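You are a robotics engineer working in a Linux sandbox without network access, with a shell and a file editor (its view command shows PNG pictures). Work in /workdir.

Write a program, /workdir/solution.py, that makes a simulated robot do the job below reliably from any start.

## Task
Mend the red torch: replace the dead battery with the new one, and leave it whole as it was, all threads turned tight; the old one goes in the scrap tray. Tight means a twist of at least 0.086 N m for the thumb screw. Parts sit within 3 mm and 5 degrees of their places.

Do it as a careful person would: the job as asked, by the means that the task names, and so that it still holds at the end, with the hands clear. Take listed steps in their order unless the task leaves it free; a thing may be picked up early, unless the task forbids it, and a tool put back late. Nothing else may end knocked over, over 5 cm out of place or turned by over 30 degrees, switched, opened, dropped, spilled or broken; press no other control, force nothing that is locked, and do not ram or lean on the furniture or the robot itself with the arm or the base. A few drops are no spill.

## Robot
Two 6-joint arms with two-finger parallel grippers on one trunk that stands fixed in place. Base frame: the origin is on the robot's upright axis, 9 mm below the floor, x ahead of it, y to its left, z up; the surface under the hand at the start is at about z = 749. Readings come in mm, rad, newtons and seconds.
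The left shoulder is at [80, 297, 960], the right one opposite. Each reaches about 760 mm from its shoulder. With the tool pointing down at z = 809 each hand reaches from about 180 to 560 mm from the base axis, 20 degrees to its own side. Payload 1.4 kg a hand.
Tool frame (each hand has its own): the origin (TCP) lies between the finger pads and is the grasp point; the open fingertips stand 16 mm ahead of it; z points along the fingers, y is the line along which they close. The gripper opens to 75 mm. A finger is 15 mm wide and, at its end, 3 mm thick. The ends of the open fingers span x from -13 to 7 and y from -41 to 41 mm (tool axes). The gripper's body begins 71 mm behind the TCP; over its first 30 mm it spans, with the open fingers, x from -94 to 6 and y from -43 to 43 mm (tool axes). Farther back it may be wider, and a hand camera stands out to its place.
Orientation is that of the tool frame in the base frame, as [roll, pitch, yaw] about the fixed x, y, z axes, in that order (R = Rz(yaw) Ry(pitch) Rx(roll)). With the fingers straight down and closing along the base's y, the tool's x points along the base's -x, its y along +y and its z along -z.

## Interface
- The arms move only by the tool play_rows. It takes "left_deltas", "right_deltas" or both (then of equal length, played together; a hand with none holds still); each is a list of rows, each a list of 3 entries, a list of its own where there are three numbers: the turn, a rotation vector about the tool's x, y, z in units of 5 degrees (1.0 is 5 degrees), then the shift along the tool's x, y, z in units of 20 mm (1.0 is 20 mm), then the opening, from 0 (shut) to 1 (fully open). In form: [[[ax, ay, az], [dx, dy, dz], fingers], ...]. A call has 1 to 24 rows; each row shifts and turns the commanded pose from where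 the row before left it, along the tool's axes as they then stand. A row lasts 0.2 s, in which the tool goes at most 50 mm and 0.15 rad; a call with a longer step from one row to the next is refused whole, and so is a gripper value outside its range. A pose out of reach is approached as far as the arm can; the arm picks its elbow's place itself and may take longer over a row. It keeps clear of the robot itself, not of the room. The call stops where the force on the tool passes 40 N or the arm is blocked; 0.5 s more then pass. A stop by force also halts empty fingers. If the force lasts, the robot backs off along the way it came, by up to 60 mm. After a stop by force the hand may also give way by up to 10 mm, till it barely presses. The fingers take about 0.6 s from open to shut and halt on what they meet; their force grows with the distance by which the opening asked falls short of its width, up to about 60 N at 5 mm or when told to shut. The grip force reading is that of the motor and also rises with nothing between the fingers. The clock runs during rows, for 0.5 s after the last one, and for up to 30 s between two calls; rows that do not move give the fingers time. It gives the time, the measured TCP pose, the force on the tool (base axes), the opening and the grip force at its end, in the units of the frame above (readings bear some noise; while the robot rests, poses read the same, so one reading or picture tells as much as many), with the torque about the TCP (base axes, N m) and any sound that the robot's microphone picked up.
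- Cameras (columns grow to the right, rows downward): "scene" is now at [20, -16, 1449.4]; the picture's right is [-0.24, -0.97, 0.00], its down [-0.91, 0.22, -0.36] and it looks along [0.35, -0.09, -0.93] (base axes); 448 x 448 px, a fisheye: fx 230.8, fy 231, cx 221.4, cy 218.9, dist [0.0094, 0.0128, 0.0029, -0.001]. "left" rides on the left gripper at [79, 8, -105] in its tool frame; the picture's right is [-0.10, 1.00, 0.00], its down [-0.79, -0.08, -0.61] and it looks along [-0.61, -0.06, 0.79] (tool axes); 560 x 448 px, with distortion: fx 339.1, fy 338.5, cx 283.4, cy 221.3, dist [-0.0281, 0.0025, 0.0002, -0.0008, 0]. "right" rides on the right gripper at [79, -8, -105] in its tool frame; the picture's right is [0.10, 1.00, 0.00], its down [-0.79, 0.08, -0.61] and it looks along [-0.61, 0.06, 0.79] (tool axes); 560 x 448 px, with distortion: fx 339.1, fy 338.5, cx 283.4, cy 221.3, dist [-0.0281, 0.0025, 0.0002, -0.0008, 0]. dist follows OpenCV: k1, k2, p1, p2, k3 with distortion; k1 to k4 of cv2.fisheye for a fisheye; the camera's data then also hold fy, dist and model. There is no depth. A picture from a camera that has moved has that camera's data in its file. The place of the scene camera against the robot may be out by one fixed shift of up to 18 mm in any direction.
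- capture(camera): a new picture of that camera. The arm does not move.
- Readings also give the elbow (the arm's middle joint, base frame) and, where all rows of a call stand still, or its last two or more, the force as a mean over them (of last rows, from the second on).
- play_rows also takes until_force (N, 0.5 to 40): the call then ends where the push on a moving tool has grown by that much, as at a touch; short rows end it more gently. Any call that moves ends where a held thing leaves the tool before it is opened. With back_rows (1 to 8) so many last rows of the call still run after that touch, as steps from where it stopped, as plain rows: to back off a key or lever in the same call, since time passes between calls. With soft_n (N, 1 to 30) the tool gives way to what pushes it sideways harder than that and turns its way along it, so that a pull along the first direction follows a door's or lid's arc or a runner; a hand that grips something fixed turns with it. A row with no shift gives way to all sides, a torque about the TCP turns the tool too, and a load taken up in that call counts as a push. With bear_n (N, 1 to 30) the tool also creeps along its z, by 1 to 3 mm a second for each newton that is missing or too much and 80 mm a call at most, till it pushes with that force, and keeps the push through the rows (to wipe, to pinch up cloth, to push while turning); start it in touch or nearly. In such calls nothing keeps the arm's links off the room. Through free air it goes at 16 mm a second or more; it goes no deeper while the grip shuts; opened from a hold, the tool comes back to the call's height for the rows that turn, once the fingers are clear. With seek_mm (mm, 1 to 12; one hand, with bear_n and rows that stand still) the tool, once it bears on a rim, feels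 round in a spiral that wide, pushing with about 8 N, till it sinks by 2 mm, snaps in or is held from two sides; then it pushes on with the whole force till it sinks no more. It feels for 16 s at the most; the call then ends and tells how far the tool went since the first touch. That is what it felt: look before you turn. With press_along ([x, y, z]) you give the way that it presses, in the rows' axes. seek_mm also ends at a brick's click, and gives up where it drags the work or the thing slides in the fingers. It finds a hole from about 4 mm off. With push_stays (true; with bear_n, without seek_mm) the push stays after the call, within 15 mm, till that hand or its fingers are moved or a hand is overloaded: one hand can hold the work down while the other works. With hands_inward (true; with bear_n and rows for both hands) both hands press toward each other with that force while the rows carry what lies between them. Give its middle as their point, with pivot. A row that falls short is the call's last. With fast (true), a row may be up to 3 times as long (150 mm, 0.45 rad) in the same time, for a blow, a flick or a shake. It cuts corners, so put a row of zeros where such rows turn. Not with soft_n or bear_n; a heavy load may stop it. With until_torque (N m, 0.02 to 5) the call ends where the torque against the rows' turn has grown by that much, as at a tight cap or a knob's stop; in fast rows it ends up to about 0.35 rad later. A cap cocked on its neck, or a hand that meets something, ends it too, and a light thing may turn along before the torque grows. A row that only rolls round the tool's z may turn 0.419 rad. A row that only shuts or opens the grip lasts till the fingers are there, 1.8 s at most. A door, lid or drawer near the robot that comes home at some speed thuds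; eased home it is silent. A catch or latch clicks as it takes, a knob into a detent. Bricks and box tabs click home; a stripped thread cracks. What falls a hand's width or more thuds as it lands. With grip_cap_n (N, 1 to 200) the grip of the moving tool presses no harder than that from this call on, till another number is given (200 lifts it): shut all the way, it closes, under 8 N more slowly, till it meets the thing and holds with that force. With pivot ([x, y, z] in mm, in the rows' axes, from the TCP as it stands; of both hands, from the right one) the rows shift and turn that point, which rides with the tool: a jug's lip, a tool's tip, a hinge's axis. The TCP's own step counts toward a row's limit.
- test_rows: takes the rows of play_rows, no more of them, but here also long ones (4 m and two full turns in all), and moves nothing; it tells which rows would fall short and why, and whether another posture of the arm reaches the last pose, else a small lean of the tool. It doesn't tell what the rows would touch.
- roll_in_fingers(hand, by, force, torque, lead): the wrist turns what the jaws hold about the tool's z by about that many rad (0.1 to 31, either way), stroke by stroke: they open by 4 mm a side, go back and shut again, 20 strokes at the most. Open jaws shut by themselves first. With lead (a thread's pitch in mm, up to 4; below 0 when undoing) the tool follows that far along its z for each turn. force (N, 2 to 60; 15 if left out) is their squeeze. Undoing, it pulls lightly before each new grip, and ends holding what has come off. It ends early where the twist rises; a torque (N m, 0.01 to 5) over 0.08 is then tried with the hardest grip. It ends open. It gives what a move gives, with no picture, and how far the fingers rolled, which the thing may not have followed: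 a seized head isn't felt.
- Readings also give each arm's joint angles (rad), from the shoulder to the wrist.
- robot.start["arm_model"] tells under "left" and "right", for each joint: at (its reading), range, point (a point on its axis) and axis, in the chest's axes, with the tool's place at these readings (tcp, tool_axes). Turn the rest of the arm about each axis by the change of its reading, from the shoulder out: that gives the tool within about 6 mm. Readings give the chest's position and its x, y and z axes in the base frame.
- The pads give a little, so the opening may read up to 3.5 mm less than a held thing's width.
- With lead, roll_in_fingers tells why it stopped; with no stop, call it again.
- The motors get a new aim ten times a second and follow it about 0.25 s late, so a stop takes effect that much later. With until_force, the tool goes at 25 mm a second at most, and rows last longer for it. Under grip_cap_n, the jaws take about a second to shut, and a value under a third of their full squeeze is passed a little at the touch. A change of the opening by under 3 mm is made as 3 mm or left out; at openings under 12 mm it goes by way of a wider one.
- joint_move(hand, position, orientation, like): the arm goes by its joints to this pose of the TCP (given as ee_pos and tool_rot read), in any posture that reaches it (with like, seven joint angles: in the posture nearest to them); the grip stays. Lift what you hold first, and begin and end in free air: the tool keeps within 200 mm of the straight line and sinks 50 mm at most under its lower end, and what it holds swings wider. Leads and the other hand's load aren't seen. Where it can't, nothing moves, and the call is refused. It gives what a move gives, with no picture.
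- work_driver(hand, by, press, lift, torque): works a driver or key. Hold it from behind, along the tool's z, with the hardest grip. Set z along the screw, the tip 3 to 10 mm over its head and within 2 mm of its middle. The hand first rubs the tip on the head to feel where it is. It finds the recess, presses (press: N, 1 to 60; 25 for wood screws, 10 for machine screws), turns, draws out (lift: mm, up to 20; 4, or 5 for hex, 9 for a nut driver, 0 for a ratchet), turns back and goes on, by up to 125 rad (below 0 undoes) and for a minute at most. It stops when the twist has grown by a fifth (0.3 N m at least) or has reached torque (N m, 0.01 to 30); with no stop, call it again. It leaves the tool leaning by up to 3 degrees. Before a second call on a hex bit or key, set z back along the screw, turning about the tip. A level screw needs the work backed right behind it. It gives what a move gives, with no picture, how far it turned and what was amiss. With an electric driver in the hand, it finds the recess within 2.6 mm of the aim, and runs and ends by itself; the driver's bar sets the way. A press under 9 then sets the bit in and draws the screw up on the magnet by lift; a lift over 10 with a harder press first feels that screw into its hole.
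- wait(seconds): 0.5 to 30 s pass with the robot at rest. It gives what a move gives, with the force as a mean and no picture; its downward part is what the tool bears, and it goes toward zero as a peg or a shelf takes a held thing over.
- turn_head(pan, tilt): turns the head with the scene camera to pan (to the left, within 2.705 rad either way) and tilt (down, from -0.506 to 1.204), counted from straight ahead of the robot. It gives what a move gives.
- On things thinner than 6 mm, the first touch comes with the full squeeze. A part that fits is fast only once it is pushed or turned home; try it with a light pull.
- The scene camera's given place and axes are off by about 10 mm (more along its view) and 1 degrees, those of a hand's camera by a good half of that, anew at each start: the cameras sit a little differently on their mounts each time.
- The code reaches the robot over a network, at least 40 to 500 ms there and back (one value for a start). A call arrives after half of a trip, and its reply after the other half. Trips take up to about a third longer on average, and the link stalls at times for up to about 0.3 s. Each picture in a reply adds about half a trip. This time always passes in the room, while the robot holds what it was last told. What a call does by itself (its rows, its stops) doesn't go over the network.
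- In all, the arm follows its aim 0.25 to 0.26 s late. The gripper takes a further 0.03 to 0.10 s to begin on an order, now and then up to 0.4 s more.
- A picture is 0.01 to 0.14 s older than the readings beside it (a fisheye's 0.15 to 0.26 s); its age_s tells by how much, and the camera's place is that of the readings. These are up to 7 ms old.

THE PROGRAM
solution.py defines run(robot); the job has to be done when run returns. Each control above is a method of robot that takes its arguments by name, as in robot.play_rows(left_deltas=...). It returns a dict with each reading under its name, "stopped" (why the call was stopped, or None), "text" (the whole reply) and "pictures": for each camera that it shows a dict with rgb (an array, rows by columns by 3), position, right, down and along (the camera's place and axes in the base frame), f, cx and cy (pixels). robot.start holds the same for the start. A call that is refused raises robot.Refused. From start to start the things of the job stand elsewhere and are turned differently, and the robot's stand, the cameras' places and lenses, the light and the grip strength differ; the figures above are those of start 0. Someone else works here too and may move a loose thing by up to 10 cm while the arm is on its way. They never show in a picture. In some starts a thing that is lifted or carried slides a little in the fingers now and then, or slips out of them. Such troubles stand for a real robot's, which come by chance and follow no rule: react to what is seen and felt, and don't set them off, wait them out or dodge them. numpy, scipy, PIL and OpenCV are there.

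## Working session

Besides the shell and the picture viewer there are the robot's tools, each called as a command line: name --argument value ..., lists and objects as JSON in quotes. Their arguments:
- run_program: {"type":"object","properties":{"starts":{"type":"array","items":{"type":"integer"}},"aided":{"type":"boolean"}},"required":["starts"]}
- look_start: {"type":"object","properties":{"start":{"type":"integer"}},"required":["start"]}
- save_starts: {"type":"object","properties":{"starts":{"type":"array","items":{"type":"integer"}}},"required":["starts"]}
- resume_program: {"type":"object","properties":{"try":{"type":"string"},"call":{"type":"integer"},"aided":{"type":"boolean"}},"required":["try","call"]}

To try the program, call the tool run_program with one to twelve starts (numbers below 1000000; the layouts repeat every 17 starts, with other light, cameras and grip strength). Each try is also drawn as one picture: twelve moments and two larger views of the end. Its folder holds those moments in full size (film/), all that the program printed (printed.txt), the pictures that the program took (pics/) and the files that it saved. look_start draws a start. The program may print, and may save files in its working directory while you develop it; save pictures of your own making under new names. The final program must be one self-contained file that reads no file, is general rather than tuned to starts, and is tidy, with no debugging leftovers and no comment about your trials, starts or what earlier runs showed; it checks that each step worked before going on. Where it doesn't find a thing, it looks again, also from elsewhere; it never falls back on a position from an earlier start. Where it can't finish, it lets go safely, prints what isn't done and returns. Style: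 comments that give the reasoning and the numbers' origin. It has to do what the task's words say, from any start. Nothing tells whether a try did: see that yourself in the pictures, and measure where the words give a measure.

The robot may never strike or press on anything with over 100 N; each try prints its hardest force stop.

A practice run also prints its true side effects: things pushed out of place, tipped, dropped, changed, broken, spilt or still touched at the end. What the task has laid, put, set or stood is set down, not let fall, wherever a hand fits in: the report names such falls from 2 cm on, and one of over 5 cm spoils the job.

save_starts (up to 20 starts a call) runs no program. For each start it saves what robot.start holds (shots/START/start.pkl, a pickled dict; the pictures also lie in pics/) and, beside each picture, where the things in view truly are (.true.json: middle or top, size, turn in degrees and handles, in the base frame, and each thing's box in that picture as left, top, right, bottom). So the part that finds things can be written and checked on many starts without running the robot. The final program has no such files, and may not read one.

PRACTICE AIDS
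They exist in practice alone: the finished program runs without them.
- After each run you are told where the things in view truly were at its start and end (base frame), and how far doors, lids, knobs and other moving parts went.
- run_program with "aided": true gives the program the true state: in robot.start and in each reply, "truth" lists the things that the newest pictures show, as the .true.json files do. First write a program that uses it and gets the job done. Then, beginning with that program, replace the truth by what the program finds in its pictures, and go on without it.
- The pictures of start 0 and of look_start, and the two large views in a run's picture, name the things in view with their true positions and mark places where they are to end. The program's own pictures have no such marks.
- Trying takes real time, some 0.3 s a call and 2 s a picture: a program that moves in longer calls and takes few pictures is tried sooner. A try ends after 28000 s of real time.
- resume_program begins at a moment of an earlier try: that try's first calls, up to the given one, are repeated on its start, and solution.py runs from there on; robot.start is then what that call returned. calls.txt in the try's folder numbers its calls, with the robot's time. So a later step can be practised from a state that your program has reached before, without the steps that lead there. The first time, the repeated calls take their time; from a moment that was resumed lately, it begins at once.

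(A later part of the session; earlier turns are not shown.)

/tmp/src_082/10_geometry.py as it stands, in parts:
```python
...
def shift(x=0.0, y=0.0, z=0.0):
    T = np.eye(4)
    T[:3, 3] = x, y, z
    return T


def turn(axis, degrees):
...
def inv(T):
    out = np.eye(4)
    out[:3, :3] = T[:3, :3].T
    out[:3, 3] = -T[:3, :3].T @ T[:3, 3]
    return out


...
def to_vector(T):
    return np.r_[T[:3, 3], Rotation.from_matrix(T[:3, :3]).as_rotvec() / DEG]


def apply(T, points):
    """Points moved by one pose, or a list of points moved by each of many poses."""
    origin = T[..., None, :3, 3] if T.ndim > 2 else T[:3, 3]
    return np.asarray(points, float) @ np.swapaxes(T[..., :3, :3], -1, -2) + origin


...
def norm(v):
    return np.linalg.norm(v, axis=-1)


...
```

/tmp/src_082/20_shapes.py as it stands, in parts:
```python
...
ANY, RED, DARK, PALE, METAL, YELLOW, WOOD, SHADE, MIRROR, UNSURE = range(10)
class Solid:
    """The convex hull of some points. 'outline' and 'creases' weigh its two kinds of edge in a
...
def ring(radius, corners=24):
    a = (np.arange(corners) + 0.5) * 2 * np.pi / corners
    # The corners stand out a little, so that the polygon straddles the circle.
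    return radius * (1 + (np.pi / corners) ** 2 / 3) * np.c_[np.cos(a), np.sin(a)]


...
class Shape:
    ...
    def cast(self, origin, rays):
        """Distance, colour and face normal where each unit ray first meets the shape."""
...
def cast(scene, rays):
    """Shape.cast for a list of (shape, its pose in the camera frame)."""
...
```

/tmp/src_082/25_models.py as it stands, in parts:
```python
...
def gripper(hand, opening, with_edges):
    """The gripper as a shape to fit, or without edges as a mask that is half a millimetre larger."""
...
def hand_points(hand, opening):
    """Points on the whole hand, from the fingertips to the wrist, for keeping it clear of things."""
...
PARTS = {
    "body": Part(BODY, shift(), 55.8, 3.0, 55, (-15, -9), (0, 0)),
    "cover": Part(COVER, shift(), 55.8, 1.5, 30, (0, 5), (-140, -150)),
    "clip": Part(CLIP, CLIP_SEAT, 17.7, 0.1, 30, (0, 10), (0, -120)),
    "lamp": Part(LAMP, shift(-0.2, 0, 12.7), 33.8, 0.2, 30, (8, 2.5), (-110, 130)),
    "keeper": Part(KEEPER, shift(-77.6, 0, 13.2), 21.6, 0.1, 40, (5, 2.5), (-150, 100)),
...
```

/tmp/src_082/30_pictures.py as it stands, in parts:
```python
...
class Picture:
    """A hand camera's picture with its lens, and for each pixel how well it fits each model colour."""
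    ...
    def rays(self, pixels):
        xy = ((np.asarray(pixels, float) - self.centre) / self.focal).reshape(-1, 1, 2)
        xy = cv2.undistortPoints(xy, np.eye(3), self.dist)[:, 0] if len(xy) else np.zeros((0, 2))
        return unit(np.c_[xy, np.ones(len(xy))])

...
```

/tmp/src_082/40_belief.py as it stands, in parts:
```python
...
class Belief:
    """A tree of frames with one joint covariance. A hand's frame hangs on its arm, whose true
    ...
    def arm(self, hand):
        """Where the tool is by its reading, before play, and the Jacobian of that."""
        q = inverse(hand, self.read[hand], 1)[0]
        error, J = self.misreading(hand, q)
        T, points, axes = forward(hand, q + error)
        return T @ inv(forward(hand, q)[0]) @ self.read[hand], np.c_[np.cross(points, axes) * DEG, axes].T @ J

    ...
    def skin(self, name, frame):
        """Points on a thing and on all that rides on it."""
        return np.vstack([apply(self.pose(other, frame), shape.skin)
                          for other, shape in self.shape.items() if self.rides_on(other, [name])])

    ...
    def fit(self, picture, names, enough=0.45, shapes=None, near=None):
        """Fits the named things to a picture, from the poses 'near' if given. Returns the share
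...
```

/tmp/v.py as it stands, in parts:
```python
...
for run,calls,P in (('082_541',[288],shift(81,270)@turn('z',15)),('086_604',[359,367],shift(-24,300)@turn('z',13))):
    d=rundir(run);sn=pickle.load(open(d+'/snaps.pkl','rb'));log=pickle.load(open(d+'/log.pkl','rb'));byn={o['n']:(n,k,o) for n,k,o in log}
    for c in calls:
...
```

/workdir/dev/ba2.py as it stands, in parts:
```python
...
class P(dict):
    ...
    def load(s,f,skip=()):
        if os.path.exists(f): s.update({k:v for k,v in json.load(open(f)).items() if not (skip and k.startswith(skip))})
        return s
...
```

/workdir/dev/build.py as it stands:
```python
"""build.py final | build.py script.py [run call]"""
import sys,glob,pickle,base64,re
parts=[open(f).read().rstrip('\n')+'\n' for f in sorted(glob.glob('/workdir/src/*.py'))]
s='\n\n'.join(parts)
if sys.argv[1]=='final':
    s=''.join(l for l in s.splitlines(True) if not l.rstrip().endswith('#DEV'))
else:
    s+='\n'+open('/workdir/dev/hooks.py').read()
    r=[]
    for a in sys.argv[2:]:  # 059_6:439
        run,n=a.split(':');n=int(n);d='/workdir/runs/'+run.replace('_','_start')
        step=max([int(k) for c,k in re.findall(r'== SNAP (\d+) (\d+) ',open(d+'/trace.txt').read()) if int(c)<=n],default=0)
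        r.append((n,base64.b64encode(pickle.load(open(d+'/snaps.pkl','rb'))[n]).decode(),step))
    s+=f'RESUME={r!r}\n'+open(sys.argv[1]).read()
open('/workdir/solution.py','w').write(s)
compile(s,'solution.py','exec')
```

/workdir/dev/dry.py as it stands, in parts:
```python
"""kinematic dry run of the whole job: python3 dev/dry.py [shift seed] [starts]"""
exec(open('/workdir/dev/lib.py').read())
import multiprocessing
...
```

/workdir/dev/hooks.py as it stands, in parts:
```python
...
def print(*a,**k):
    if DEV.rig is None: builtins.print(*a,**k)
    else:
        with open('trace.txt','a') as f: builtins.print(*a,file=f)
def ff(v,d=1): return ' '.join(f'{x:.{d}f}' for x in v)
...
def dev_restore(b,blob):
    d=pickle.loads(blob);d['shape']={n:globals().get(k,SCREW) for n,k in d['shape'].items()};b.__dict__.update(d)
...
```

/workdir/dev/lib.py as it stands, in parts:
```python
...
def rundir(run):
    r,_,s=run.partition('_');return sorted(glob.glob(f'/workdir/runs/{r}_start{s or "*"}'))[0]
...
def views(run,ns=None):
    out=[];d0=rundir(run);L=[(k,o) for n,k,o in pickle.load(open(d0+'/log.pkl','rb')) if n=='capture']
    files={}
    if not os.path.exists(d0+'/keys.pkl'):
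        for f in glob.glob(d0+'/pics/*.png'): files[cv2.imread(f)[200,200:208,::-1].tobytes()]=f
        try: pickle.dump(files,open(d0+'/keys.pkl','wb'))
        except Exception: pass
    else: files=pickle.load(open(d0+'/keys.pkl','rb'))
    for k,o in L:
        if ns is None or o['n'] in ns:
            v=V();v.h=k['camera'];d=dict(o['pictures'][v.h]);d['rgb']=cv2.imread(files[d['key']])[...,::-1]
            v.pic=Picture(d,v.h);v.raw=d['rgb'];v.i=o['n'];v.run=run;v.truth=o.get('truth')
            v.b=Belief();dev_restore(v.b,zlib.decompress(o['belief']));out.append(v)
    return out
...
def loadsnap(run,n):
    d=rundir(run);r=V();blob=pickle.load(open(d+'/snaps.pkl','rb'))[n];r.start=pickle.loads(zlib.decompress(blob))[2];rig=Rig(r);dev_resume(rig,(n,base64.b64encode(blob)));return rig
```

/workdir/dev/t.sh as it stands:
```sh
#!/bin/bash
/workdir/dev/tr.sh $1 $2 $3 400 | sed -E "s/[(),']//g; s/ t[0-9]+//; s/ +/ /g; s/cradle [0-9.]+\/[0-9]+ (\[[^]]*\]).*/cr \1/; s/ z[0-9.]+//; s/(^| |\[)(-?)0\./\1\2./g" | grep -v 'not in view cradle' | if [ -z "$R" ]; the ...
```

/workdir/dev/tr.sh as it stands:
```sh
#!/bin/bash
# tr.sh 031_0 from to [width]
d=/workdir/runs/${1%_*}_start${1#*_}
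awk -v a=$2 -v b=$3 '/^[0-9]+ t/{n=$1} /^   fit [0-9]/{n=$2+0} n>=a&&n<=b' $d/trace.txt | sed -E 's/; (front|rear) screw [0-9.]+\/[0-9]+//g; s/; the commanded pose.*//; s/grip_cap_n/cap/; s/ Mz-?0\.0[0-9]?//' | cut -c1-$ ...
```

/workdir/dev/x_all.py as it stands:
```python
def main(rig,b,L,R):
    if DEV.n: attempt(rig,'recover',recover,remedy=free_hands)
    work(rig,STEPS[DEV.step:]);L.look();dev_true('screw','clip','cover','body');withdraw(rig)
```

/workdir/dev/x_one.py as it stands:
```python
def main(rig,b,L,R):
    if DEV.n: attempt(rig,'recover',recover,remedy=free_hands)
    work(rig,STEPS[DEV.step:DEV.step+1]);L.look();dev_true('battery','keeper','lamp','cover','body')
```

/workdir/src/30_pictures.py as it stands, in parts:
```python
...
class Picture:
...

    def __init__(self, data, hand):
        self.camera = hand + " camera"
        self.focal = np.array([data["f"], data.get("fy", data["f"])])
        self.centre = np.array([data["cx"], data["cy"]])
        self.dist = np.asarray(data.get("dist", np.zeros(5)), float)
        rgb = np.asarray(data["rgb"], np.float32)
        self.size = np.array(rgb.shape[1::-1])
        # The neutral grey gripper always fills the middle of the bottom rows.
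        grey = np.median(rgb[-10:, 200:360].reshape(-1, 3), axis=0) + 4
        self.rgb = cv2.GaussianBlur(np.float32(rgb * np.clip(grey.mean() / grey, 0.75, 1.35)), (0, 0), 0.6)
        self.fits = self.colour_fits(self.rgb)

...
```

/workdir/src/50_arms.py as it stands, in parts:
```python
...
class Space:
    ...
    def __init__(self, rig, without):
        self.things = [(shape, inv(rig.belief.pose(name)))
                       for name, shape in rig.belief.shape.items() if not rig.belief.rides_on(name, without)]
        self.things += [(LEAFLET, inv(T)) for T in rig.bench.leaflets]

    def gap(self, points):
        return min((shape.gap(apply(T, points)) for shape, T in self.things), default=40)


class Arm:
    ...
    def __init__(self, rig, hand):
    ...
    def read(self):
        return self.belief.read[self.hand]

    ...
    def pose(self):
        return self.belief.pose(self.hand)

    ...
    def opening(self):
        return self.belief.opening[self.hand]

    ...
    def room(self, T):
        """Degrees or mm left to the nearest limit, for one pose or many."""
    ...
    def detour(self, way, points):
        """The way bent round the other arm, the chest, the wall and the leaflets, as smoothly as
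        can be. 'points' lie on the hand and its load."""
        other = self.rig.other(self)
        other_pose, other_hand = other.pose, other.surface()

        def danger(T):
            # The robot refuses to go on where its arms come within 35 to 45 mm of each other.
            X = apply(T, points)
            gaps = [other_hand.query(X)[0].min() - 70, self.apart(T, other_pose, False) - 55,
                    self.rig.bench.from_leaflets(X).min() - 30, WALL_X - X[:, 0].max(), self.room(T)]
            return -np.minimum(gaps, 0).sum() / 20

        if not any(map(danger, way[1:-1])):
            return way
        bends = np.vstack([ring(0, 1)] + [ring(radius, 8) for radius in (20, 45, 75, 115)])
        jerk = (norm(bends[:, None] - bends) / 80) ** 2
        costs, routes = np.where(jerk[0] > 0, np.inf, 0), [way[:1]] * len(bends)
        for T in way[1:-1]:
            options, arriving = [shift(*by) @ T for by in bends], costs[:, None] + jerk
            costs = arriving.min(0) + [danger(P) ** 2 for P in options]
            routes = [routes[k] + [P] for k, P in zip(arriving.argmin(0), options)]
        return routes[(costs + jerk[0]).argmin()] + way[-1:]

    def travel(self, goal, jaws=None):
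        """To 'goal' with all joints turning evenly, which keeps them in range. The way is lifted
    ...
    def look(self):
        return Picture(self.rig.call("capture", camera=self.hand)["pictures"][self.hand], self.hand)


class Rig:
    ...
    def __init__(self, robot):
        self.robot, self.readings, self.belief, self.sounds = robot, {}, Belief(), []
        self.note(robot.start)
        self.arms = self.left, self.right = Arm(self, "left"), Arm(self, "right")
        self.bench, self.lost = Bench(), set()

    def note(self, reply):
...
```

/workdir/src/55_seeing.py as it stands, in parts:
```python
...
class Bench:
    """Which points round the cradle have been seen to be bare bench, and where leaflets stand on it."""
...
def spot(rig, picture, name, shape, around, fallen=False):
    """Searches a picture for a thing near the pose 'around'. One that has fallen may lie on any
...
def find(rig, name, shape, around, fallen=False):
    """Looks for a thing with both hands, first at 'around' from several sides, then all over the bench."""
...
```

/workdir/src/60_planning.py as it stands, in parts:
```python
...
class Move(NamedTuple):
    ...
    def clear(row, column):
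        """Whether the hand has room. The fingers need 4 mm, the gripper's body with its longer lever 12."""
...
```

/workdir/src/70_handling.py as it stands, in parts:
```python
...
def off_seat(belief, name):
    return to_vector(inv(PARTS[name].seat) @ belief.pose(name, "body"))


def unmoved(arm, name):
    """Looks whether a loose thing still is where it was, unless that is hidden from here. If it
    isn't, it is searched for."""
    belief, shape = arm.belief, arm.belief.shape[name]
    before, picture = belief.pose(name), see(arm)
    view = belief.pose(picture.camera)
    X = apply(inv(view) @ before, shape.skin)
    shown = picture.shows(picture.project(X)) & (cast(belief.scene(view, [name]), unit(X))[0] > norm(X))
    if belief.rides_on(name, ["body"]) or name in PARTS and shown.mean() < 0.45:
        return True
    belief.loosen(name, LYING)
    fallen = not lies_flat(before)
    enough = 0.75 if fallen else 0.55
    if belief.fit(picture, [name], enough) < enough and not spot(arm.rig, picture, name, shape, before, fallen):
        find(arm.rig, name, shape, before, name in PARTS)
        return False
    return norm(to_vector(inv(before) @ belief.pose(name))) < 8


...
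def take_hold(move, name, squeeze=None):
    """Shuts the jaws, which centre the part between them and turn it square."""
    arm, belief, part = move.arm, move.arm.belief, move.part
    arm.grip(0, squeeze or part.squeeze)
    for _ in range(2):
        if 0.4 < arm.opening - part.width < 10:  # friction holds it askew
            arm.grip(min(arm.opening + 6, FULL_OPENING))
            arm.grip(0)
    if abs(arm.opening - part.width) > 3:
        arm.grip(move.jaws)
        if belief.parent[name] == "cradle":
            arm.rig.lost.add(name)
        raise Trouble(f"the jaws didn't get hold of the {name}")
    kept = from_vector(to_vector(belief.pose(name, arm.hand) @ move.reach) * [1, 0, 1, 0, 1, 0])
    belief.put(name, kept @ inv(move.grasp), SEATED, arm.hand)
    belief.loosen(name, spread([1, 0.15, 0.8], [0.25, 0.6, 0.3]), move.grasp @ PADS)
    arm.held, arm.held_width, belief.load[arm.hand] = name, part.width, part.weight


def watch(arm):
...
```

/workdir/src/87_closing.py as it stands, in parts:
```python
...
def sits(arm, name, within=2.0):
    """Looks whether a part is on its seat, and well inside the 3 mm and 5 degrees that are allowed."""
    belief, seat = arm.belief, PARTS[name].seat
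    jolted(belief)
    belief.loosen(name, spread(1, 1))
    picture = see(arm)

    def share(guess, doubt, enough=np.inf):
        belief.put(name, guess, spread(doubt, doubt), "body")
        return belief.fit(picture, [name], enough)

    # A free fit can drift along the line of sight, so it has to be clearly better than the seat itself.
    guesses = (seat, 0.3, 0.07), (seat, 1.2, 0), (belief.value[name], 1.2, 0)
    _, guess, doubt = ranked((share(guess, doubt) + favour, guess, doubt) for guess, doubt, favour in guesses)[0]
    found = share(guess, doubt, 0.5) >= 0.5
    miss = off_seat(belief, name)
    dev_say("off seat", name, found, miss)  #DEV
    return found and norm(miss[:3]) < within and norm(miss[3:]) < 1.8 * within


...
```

```bash
cd /workdir && sed -i "s/byn={o\['n'\]:(n,k,o) for n,k,o in log}/byn={o.get('n'):(n,k,o) for n,k,o in log}/" /tmp/v.py && python3 /tmp/v.py 2>&1 | cut -c1-170 | tail -50
```

```text
082_541 288 ['new battery']
  47 98 118 z 0.7 -0.1 -0.7 hand 28 105 21 -121 -214 -71 121 load 40 link 135 17 room 21 9 34 96 10 60 -34
  6 104 125 z 0.7 -0.1 -0.7 hand 27 89 19 -100 -229 -67 126 load 40 link 124 17 room 10 5 28 103 11 58 -37
  -59 127 165 z 0.7 -0.1 -0.7 hand 36 6 46 -52 -191 -44 198 load 35 link 106 17 room 26 -3 19 104 24 54 -46
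  -92 151 164 z 0.7 -0.1 -0.7 hand 7 6 46 -52 -216 -11 197 load 7 link 77 17 room -3 -9 20 103 29 51 -52
  -124 176 164 z 0.7 -0.1 -0.7 hand -4 6 25 16 -206 -18 149 load -8 link 95 17 room -32 -15 21 101 36 49 -59
  -157 200 163 z 0.7 -0.1 -0.7 hand 1 -76 43 -44 -211 23 249 load -24 link 120 17 room -25 -21 23 97 42 47 -67
  -189 204 167 z 0.7 -0.1 -0.7 hand 24 -94 46 -52 -234 35 271 load 2 link 150 17 room 5 -26 22 98 47 46 -72
  -220 205 169 z 0.7 -0.1 -0.7 hand 53 -94 46 -52 -263 45 273 load 31 link 179 17 room 34 -30 21 98 52 45 -78
086_604 359 []
  -125 124 113 z -0.0 0.0 -1.0 hand 33 -94 62 -52 -77 -55 166 load 40 link 152 17 room 35 7 32 95 53 91 -6
  -156 114 111 z -0.0 0.0 -1.0 hand 31 -94 62 -52 -118 -53 165 load 40 link 151 17 room 38 4 26 104 50 91 -4
  -189 97 110 z -0.0 0.0 -1.0 hand 34 -94 62 -52 -164 -57 163 load 40 link 155 17 room 36 1 20 114 46 91 -2
  -247 76 106 z -0.0 0.0 -1.0 hand 35 -94 62 -52 -245 -58 160 load 40 link 154 17 room 21 -7 10 127 42 91 1
  -301 103 100 z -0.0 0.0 -1.0 hand 38 -94 -38 -52 -236 -66 153 load 40 link 111 17 room 12 -22 11 128 41 91 2
  -321 99 98 z -0.0 0.0 -1.0 hand 39 -94 -62 -52 -241 -68 151 load 40 link 108 17 room -2 -27 9 130 40 91 3
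086_604 367 ['cover']
  -323 131 55 z 0.0 -0.0 -1.0 hand 35 -94 -52 -52 -245 -31 107 load 39 link 102 17 room 9 -29 22 126 32 90 1
  -327 128 79 z 0.0 0.0 -1.0 hand 34 -94 -52 -52 -244 -42 132 load 36 link 104 17 room 6 -29 18 125 37 90 -4
  -300 104 80 z 0.0 0.0 -1.0 hand 32 -94 -28 -52 -242 -61 132 load 12 link 100 17 room 5 -22 15 129 36 90 1
  -272 81 81 z 0.0 -0.0 -1.0 hand 45 -94 14 -71 -255 -69 152 load 5 link 126 17 room 5 -15 13 132 36 90 7
  -244 58 82 z 0.0 -0.0 -1.0 hand 53 -94 52 -52 -263 -79 134 load 14 link 153 17 room 5 -7 11 133 36 90 14
  -215 35 83 z 0.0 -0.0 -1.0 hand 68 -94 52 -52 -238 -108 134 load 29 link 180 17 room 5 1 11 133 36 90 21
  -194 36 86 z 0.0 -0.0 -1.0 hand 73 -94 52 -52 -206 -113 137 load 37 link 186 17 room 19 5 14 129 38 89 19
```

```bash
cd /workdir && PYTHONPATH=. python3 - <<'EOF'
from dev.ed import *
sub('50','''        bends = np.vstack([ring(0, 1)] + [ring(radius, 8) for radius in (20, 45, 75, 115)])
''','''        bends = np.vstack([ring(0, 1)] + [ring(radius, 8) for radius in (20, 45, 75, 115, 170)])
        bends = np.array([(x, y, z) for z in (0, 100) for x, y in bends])  # a leaflet leans back, so height gives room
''')
sub('50','''            costs = arriving.min(0) + [danger(P) ** 2 for P in options]
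''','''            costs = arriving.min(0) + bends[:, 2] / 500 + [danger(P) ** 2 for P in options]
''')
sub('30','''    def __init__(self, data, hand):
        self.camera = hand + " camera"
''','''    def __init__(self, data, hand, belief):
        self.camera = hand + " camera"
''')
sub('30','''        # The neutral grey gripper always fills the middle of the bottom rows.
        grey = np.median(rgb[-10:, 200:360].reshape(-1, 3), axis=0) + 4
''','''        # Some of the neutral grey gripper always shows in the bottom rows, and tells the light's colour.
        strip = np.array(list(itertools.product(range(-100, 100, 2), range(-10, 0)))) + self.size // [2, 1]
        scene = [(gripper(hand, round(belief.opening[hand]), False), inv(belief.value[self.camera]))]
        columns, rows = strip[np.isfinite(cast(scene, self.rays(strip))[0])].T
        grey = np.median(rgb[rows, columns], axis=0) + 4 if len(rows) else np.ones(3)
''')
sub('50','''[self.hand], self.hand)''','''[self.hand], self.hand, self.belief)''')
sub('dev/lib.py','''v.pic=Picture(d,v.h);v.raw''','''v.b=Belief();dev_restore(v.b,zlib.decompress(o['belief']));v.pic=Picture(d,v.h,v.b);v.raw''')
sub('dev/lib.py','''            v.b=Belief();dev_restore(v.b,zlib.decompress(o['belief']));out.append(v)''','''            out.append(v)''')
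sub('70','''    enough = 0.75 if fallen else 0.55
    if belief.fit(picture, [name], enough) < enough and not spot(arm.rig, picture, name, shape, before, fallen):
        find(arm.rig, name, shape, before, name in PARTS)
        return False
    return norm(to_vector(inv(before) @ belief.pose(name))) < 8
''','''    enough = (0.75 if fallen else 0.55) * 0.7 ** rig.false_alarms.count(name)
    seen = belief.fit(picture, [name], enough) >= enough or spot(rig, picture, name, shape, before, fallen)
    if not seen:
        find(rig, name, shape, before, name in PARTS)
    stayed = norm(to_vector(inv(before) @ belief.pose(name))) < 8
    if stayed and not seen:  # it shows poorly from here, so less is asked of the next look
        rig.false_alarms.append(name)
    return seen and stayed
''')
sub('70','''    belief, shape = arm.belief, arm.belief.shape[name]
    before, picture''','''    rig, belief, shape = arm.rig, arm.belief, arm.belief.shape[name]
    before, picture''')
sub('70','''    arm.held, arm.held_width, belief.load[arm.hand] = name, part.width, part.weight
''','''    arm.held, arm.held_width, belief.load[arm.hand] = name, part.width, part.weight
    arm.rig.false_alarms.clear()
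''')
sub('50','''        self.bench, self.lost = Bench(), set()
''','''        self.bench, self.lost, self.false_alarms = Bench(), set(), []
''')
sub('87','''    miss = off_seat(belief, name)
''','''    miss = off_seat(belief, name)
    if name == "cover":  # it hides the body, which may have slid along with it
        miss[:2] /= 2.5
''')
EOF
cat > /tmp/v2.py <<'EOF'
exec(open('/workdir/dev/lib.py').read())
import time
TRUE=Shape([Solid([(x,y,z) for x in (-210,210) for y,z in ((-96,0),(28,265),(96,0))],PALE)])
def rd(o):
    T=shift(*o['left_ee_pos']);T[:3,:3]=Rotation.from_euler('xyz',o['left_tool_rot']).as_matrix();return T
for run,calls,P in (('082_541',[288],shift(81,270)@turn('z',15)),('086_604',[367],shift(-24,300)@turn('z',13))):
    d=rundir(run);sn=pickle.load(open(d+'/snaps.pkl','rb'));log=pickle.load(open(d+'/log.pkl','rb'));byn={o.get('n'):(n,k,o) for n,k,o in log}
    for c in calls:
        rig=loadsnap(run,max(k for k in sn if k<=c));v=[v for v in views(run,range(c,c+4))][0];rig.belief=b=v.b;arm=rig.left;arm.belief=rig.right.belief=b
        arm.held=[n for n in PARTS if b.parent.get(n)=='left'][0];arm.jaws=0
        b.read['left']=rd(byn[c][2]);goal=arm.pose;b.read['left']=rd(byn[c-2][2]);way=[]
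        arm.follow=lambda poses,jaws=None:way.extend(poses);t=time.time();arm.travel(goal);builtins.print(run,time.time()-t)
        for A in way:
            H=hand_points('left',round(arm.opening));builtins.print(' ',ff(A[:3,3],0),round(TRUE.gap(apply(inv(P)@A,H))),round(TRUE.gap(apply(inv(P)@A,b.skin(arm.held,'left')))),round(arm.room(A)),end=';')
        builtins.print()
EOF
OMP_NUM_THREADS=1 python3 /tmp/v2.py
```

```text
082_541 2.9894161224365234
  237 41 49 40 40 10;  237 41 73 40 40 9;  207 54 91 40 40 26;  172 60 110 40 40 48;  133 59 129 40 40 61;  89 45 129 40 40 56;  37 14 129 40 40 39;  6 33 129 40 40 36;  -25 49 114 40 40 31;  -57 62 108 40 40 27;  -88 72 198 40 40 36;  -120 79 179 40 40 30;  -151 84 177 40 40 27;  -181 85 199 40 40 29;  -211 84 102 40 40 12;  -239 81 104 40 40 10;  -243 129 107 40 40 22;  -252 160 107 40 40 29;  -264 179 91 40 40 32;  -275 192 74 40 40 33;  -286 199 58 40 40 29;  -304 186 53 40 40 27;  -304 186 52 40 40 27;
086_604 4.354715347290039
  -341 126 45 40 40 4;  -315 115 49 36 40 7;  -273 67 149 40 32 11;  -237 33 133 40 40 4;  -216 36 154 40 40 16;  -194 36 178 40 40 28;  -172 35 82 40 40 25;  -150 32 98 40 40 31;  -127 27 102 40 40 35;  -121 58 107 40 40 40;  -110 78 95 40 40 40;  -99 91 95 40 40 38;  -86 96 95 40 40 37;  -65 81 95 40 40 36;  -46 63 100 40 40 34;  -28 44 105 40 40 32;  -11 23 110 40 40 30;  4 0 115 40 40 28;  4 0 95 40 40 31;
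```

```bash
cd /workdir && PYTHONPATH=. python3 - <<'EOF'
from dev.ed import *
sub('50','''        bends = np.array([(x, y, z) for z in (0, 100) for x, y in bends])  # a leaflet leans back, so height gives room
        jerk = (norm(bends[:, None] - bends) / 80) ** 2
''','''        bends = np.array([(x, y, z) for z in (0, 50, 100) for x, y in bends])  # leaflets lean back, so height helps
        jerk = norm((bends[:, None] - bends) / (80, 80, 50)) ** 2
''')
EOF
OMP_NUM_THREADS=1 python3 /tmp/v2.py; python3 dev/build.py dev/x_one.py 086_609:274; (OMP_NUM_THREADS=1 python3 dev/dry.py 0 > /tmp/dry_new.txt 2>&1 &)
```

```text
082_541 4.412626504898071
  237 41 49 40 40 10;  237 41 73 40 40 9;  207 54 91 40 40 26;  172 60 110 40 40 48;  133 59 129 40 40 61;  89 45 129 40 40 56;  37 14 129 40 40 39;  6 33 129 40 40 36;  -25 49 114 40 40 31;  -57 62 108 40 40 27;  -88 72 148 40 40 28;  -120 79 129 40 40 23;  -151 84 127 40 40 20;  -181 85 149 40 40 20;  -211 84 102 40 40 12;  -239 81 104 40 40 10;  -243 129 107 40 40 22;  -252 160 107 40 40 29;  -264 179 91 40 40 32;  -275 192 74 40 40 33;  -286 199 58 40 40 29;  -304 186 53 40 40 27;  -304 186 52 40 40 27;
086_604 6.483160972595215
  -341 126 45 40 40 4;  -331 115 49 40 40 -3;  -322 96 99 40 40 -3;  -237 33 86 40 30 -6;  -216 36 104 40 37 13;  -194 36 128 40 40 26;  -172 35 82 40 40 25;  -150 32 98 40 40 31;  -127 27 102 40 40 35;  -121 58 107 40 40 40;  -110 78 95 40 40 40;  -99 91 95 40 40 38;  -86 96 95 40 40 37;  -65 81 95 40 40 36;  -46 63 100 40 40 34;  -28 44 105 40 40 32;  -11 23 110 40 40 30;  4 0 115 40 40 28;  4 0 95 40 40 31;
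```

resume_program --try "runs/086_start609" --call 274 --aided true

```text
start 609: the program ran to its end; ended at 601 s after 84 calls; force stops 0; side effects: none; picture: runs/087_start609/film.png
truly, at the start (base frame, mm): new battery middle [679.0, -26.0, 757.0], turned 146.0 degrees; case cover middle [472.0, 124.0, 801.0], turned -42.0 degrees; grip clip middle [477.0, 183.0, 785.0], turned -42.0 degrees; thumb screw middle [387.0, 182.0, 800.0], turned -42.0 degrees; thumb screw middle [492.0, 86.0, 800.0], turned -42.0 degrees; scrap tray top [524.0, -111.0, 746.0], turned -42.0 degrees; brown mailer right lid wing middle [169.0, 495.0, 743.0], turned to 0.0 degrees (shut 90.0, open 0.0); brown mailer tuck flap middle [151.0, 616.0, 743.0], turned to -0.0 degrees (shut 90.0, open 0.0); brown mailer lid middle [98.0, 559.0, 743.0], turned to -0.0 degrees (shut 90.0, open 0.0); brown mailer back wall middle [44.0, 499.0, 743.0], turned to -0.0 degrees (shut 90.0, open 0.0); leaflet middle [268.0, 767.0, 875.0], turned -42.0 degrees; brown mailer right inner wall middle [124.0, 313.0, 743.0], turned to -0.0 degrees (shut 90.0, open 0.0); torch body middle [472.0, 124.0, 779.0], turned -42.0 degrees; brown mailer left lid wing middle [28.0, 622.0, 743.0], turned to 0.0 degrees (shut 90.0, open 0.0); scrap tray middle [524.0, -111.0, 754.0], turned -42.0 degrees; brown mailer middle [-12.0, 437.0, 743.0], turned -42.0 degrees
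truly, at the end (base frame, mm): new battery middle [444.0, 130.0, 780.0], turned -42.0 degrees; side lamp middle [310.0, 268.0, 746.0], turned -27.0 degrees; case cover middle [342.0, 39.0, 762.0], turned -42.0 degrees; grip clip middle [348.0, 97.0, 753.0], turned -42.0 degrees; dead battery middle [523.0, -111.0, 761.0], turned -42.0 degrees; scrap tray top [524.0, -111.0, 746.0], turned -42.0 degrees; torch body middle [479.0, 118.0, 779.0], turned -42.0 degrees; scrap tray middle [524.0, -111.0, 754.0], turned -42.0 degrees; leaflet middle [701.0, 262.0, 875.0], turned -27.0 degrees
truly, parts that move: brown mailer right lid wing turns from 90 (shut) to 0 (open) degrees: 0 at the start, 0 to 0 on the way, 0 at the end; brown mailer tuck flap turns from 90 (shut) to 0 (open) degrees: -0 at the start, -0 to -0 on the way, -0 at the end; brown mailer lid turns from 90 (shut) to 0 (open) degrees: -0 at the start, -0 to -0 on the way, -0 at the end; brown mailer back wall turns from 90 (shut) to 0 (open) degrees: -0 at the start, -0 to -0 on the way, -0 at the end; brown mailer right inner wall turns from 90 (shut) to 0 (open) degrees: -0 at the start, -0 to -0 on the way, -0 at the end; brown mailer left lid wing turns from 90 (shut) to 0 (open) degrees: 0 at the start, 0 to 0 on the way, 0 at the end; brown mailer left back ear turns from 90 (shut) to 0 (open) degrees: 0 at the start, 0 to 0 on the way, 0 at the end; brown mailer front wall turns from 90 (shut) to 0 (open) degrees: 0 at the start, 0 to 0 on the way, 0 at the end
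```

```bash
cd /workdir && dev/t.sh 087_609 278 305 130 | grep -v "fit .* cr" | head -50; dev/t.sh 086_606 440 475 130 | grep -v "fit .* cr"
```

```text
278 Rjoint_move tip[252.8 -495.0 222.4] push[-.3 .1 .9] o75.0 g0 
 > slid 1.8
 > plan new battery left 180 56 24 -20 0 20 -340 90 -45 left 0 0 0 5 -32 -0 -0
279 L7 tip[236.8 45.9 64.0] push[1.9 -.3 -.9] o74.8 g0 
 fit 280l .76 new battery .76/169 [-.6 .1 -1.4 .2 .1 .6]
281 L2 tip[236.8 41.2 34.3] push[.8 -.1 -.5] o74.8 g0 
 fit 282l .44 NO new battery .44/171 [-.7 1.8 .3 -.3 -.1 .1]
 spot new battery .19 [190 38 2 176 l1]
283 L1 tip[235.6 41.5 43.3] push[-.7 .2 .9] o74.8 g0 
284 L20 tip[-310.1 120.6 225.2] push[-.1 .1 -.6] o74.8 g0 
285 R17 tip[215.2 -47.5 119.9] push[.3 .1 -1.2] o75.0 g0 
 fit 286r .97 body .97/35 [-9.5 -1.3 .1 .3 -.2 -.2]
 spot new battery 1.02 [256 43 -1 -172 l1]
 fit 286r .99 new battery .99/229 [-.5 -.9 -1.5 .2 .0 -.1]
 > plan new battery left 180 56 24 -20 0 18 -340 90 -45 left 0 0 0 5 -32 -0 -0
287 R17 tip[254.4 -493.9 225.4] push[.3 .4 -.9] o75.0 g0 
288 L20 tip[239.9 41.8 61.5] push[-.1 .1 .2] o74.8 g0 
 fit 289l .78 new battery .78/178 [.3 1.7 .7 .1 .3 .5]
290 L2 tip[238.0 42.1 33.7] push[-.1 -.2 -.0] o74.8 g0 
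 fit 291l .37 NO new battery .37/174 [.4 .2 -.8 .0 .3 -.2]
 spot new battery .50 [252 43 -0 -173 l0]
292 L1 tip[237.2 41.5 43.9] push[-.6 .1 .8] o74.8 g0 
293 L20 tip[-312.1 120.3 226.4] push[.2 .2 -1.2] o74.8 g0 
294 R17 tip[219.8 -46.5 117.5] push[.3 .4 -.4] o75.0 g0 
 fit 295r .97 body .97/33 [.5 -.2 -.1 .0 -.1 .2]
 spot new battery 1.02 [256 44 -0 -172 l0]
 fit 295r .99 new battery .99/230 [.0 .0 -.5 .1 .1 .0]
 > plan new battery left 180 56 24 -20 0 18 -340 90 -45 left 0 0 0 5 -32 -0 -0
296 R17 tip[253.9 -493.4 224.6] push[.1 .1 -.2] o75.0 g0 
297 L20 tip[239.2 40.9 61.7] push[-.5 -.1 .3] o74.8 g0 
 fit 298l .73 new battery .73/176 [.3 1.8 .4 .1 .3 .3]
299 L2 tip[237.9 40.5 30.3] push[-.0 -.1 .6] o74.8 g0 
 fit 300l .44 new battery .44/164 [-.2 .8 -.8 -.1 .0 .1]
301 L1 tip[238.2 38.9 30.0] push[-1.0 .0 .8] o74.8 g0 
302 L1 tip[240.5 41.9 36.1] push[-.1 .0 -.3] Mz0.1 o74.8 g0 
303 L1 tip[239.3 38.7 33.7] push[.2 -.0 .1] o74.8 g0 
304 L2 tip[240.2 39.7 25.5] push[1.3 -.0 -1.5] Mz0.12 o74.8 g0 
305 L1 tip[239.5 38.4 20.6] push[.0 .1 -.4] o74.8 g0 
440 L2 tip[-37.7 62.1 59.7] push[.1 -.2 .0] o27.0 g0 
442 L2 tip[-36.6 61.8 42.2] push[-.2 -.1 -.0] o27.0 g0 
443 L2 cap=30 tip[-36.8 61.5 42.3] push[.2 .1 -.3] o17.5 g29 
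 > hold 15 -31.4 -20.7 77.2 14.3 -152.4 -84.5
444 R14 tip[-24.3 -67.4 134.6] push[-.1 .3 -.1] o0.0 g26 
446 R4 tip[-32.6 -9.3 80.2] push[-.4 1.0 -.5] o0.0 g26 
448 R1 tip[-33.8 -7.9 76.7] push[-.4 .9 -.4] o0.0 g27 
449 R8 tip[-32.9 -13.2 62.8] push[-1.5 3.4 -13.4] o0.0 g27 
450 L5 tip[-29.1 61.2 42.9] push[.8 .1 -.3] o17.5 g29 
451 L4 tip[-29.6 60.8 41.8] push[1.1 .1 -3.6] o17.5 g28 
452 L4 tip[-29.4 62.1 44.0] push[1.2 .1 -.8] o17.5 g29 
453 L6 tip[-32.2 63.2 42.6] push[-.5 -.1 -.2] o17.5 g29 
454 L4 tip[-32.1 63.3 40.3] push[-.8 -.2 -2.7] o17.5 g28 
455 L4 tip[-35.0 63.2 44.7] push[-.3 .2 -.9] o17.5 g28 
456 L4 tip[-33.3 61.1 40.7] push[.0 .1 -3.9] Mz-0.13 o17.5 g29 
457 L2 tip[-34.3 62.7 42.3] push[.3 -.0 -.6] o17.5 g29 
458 L2 tip[-34.4 62.7 42.1] push[.2 .1 -.5] o31.5 g0 
459 L2 tip[-30.6 62.8 69.0] push[.3 -.0 .3] o31.5 g0 
460 L2 tip[-29.7 63.4 73.1] push[-.0 .1 -1.1] o7.2 g0 
462 L1 tip[-30.0 61.7 62.8] push[.0 .0 .4] o7.2 g0 
463 L1 tip[-30.7 63.9 63.8] push[-.1 -.3 .3] o7.2 g0 
464 L1 tip[-29.0 61.7 65.4] push[-.1 .2 -.4] o7.2 g0 
465 L1 tip[-31.6 63.9 62.4] push[-.0 -.3 .8] o7.2 g0 
466 L8 tip[-30.6 60.5 53.3] push[.2 .4 -6.5] o7.6 g0 
467 L4 tip[-29.9 59.5 52.0] push[-.1 .3 -10.0] o7.6 g0 
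468 L4 tip[-30.8 60.8 50.7] push[-.2 .2 -13.5] o7.6 g0 
469 L4 tip[-29.6 59.5 49.8] push[-.1 .2 -17.3] o7.6 g0 
470 L4 tip[-30.1 59.7 49.0] push[-.1 .1 -22.0] o7.6 g0 
471 L4 tip[-30.9 57.7 46.8] push[-.2 -.0 -26.3] o7.6 g0 
472 L8 tip[-30.9 61.2 62.3] push[.1 .2 -.1] o7.2 g0 
473 R5 tip[-34.8 -6.4 81.4] push[.7 -1.1 .3] o0.0 g27 
474 R4 tip[-22.8 -64.6 136.6] push[.1 -.6 .3] o0.0 g27 
Trying to snap the handles clip on: the clip doesnt snap on.
 > at fit_clip
== SNAP 474 trouble 1139 s
475 L2 tip[-30.2 62.2 63.1] push[-.1 .1 -.3] o15.6 g0 
```

```bash
cd /workdir && for i in $(seq 56); do pgrep -f dev/dry.py >/dev/null || break; sleep 10; done; diff /tmp/dry_out.txt /tmp/dry_new.txt | grep '^>' | cut -c1-150; wc -l /tmp/dry_new.txt
```

```text
> 9 cL-34,13 lL-6,13 kL-6,-9 nR4,-13 h[15, 15] leaf3@4l/travel
> 179 cL-34,13 lL-20,1 kL-14,-9 dL2,-13 nR4,-15 h[15, 15] leaf9@14l/grip
> 184 cL-30,17 lL-4,-11 kL-22,17 nL6,-13 h[15, 15] leaf4@11l/travel room-16@5l/travel
24 /tmp/dry_new.txt
```

```bash
cd /workdir && python3 dev/build.py final && python3 dev/lint.py; python3 dev/build.py dev/x_all.py
```

```text
unused top {'run'}
undefined set()
unused attr set()
2613 lines
```

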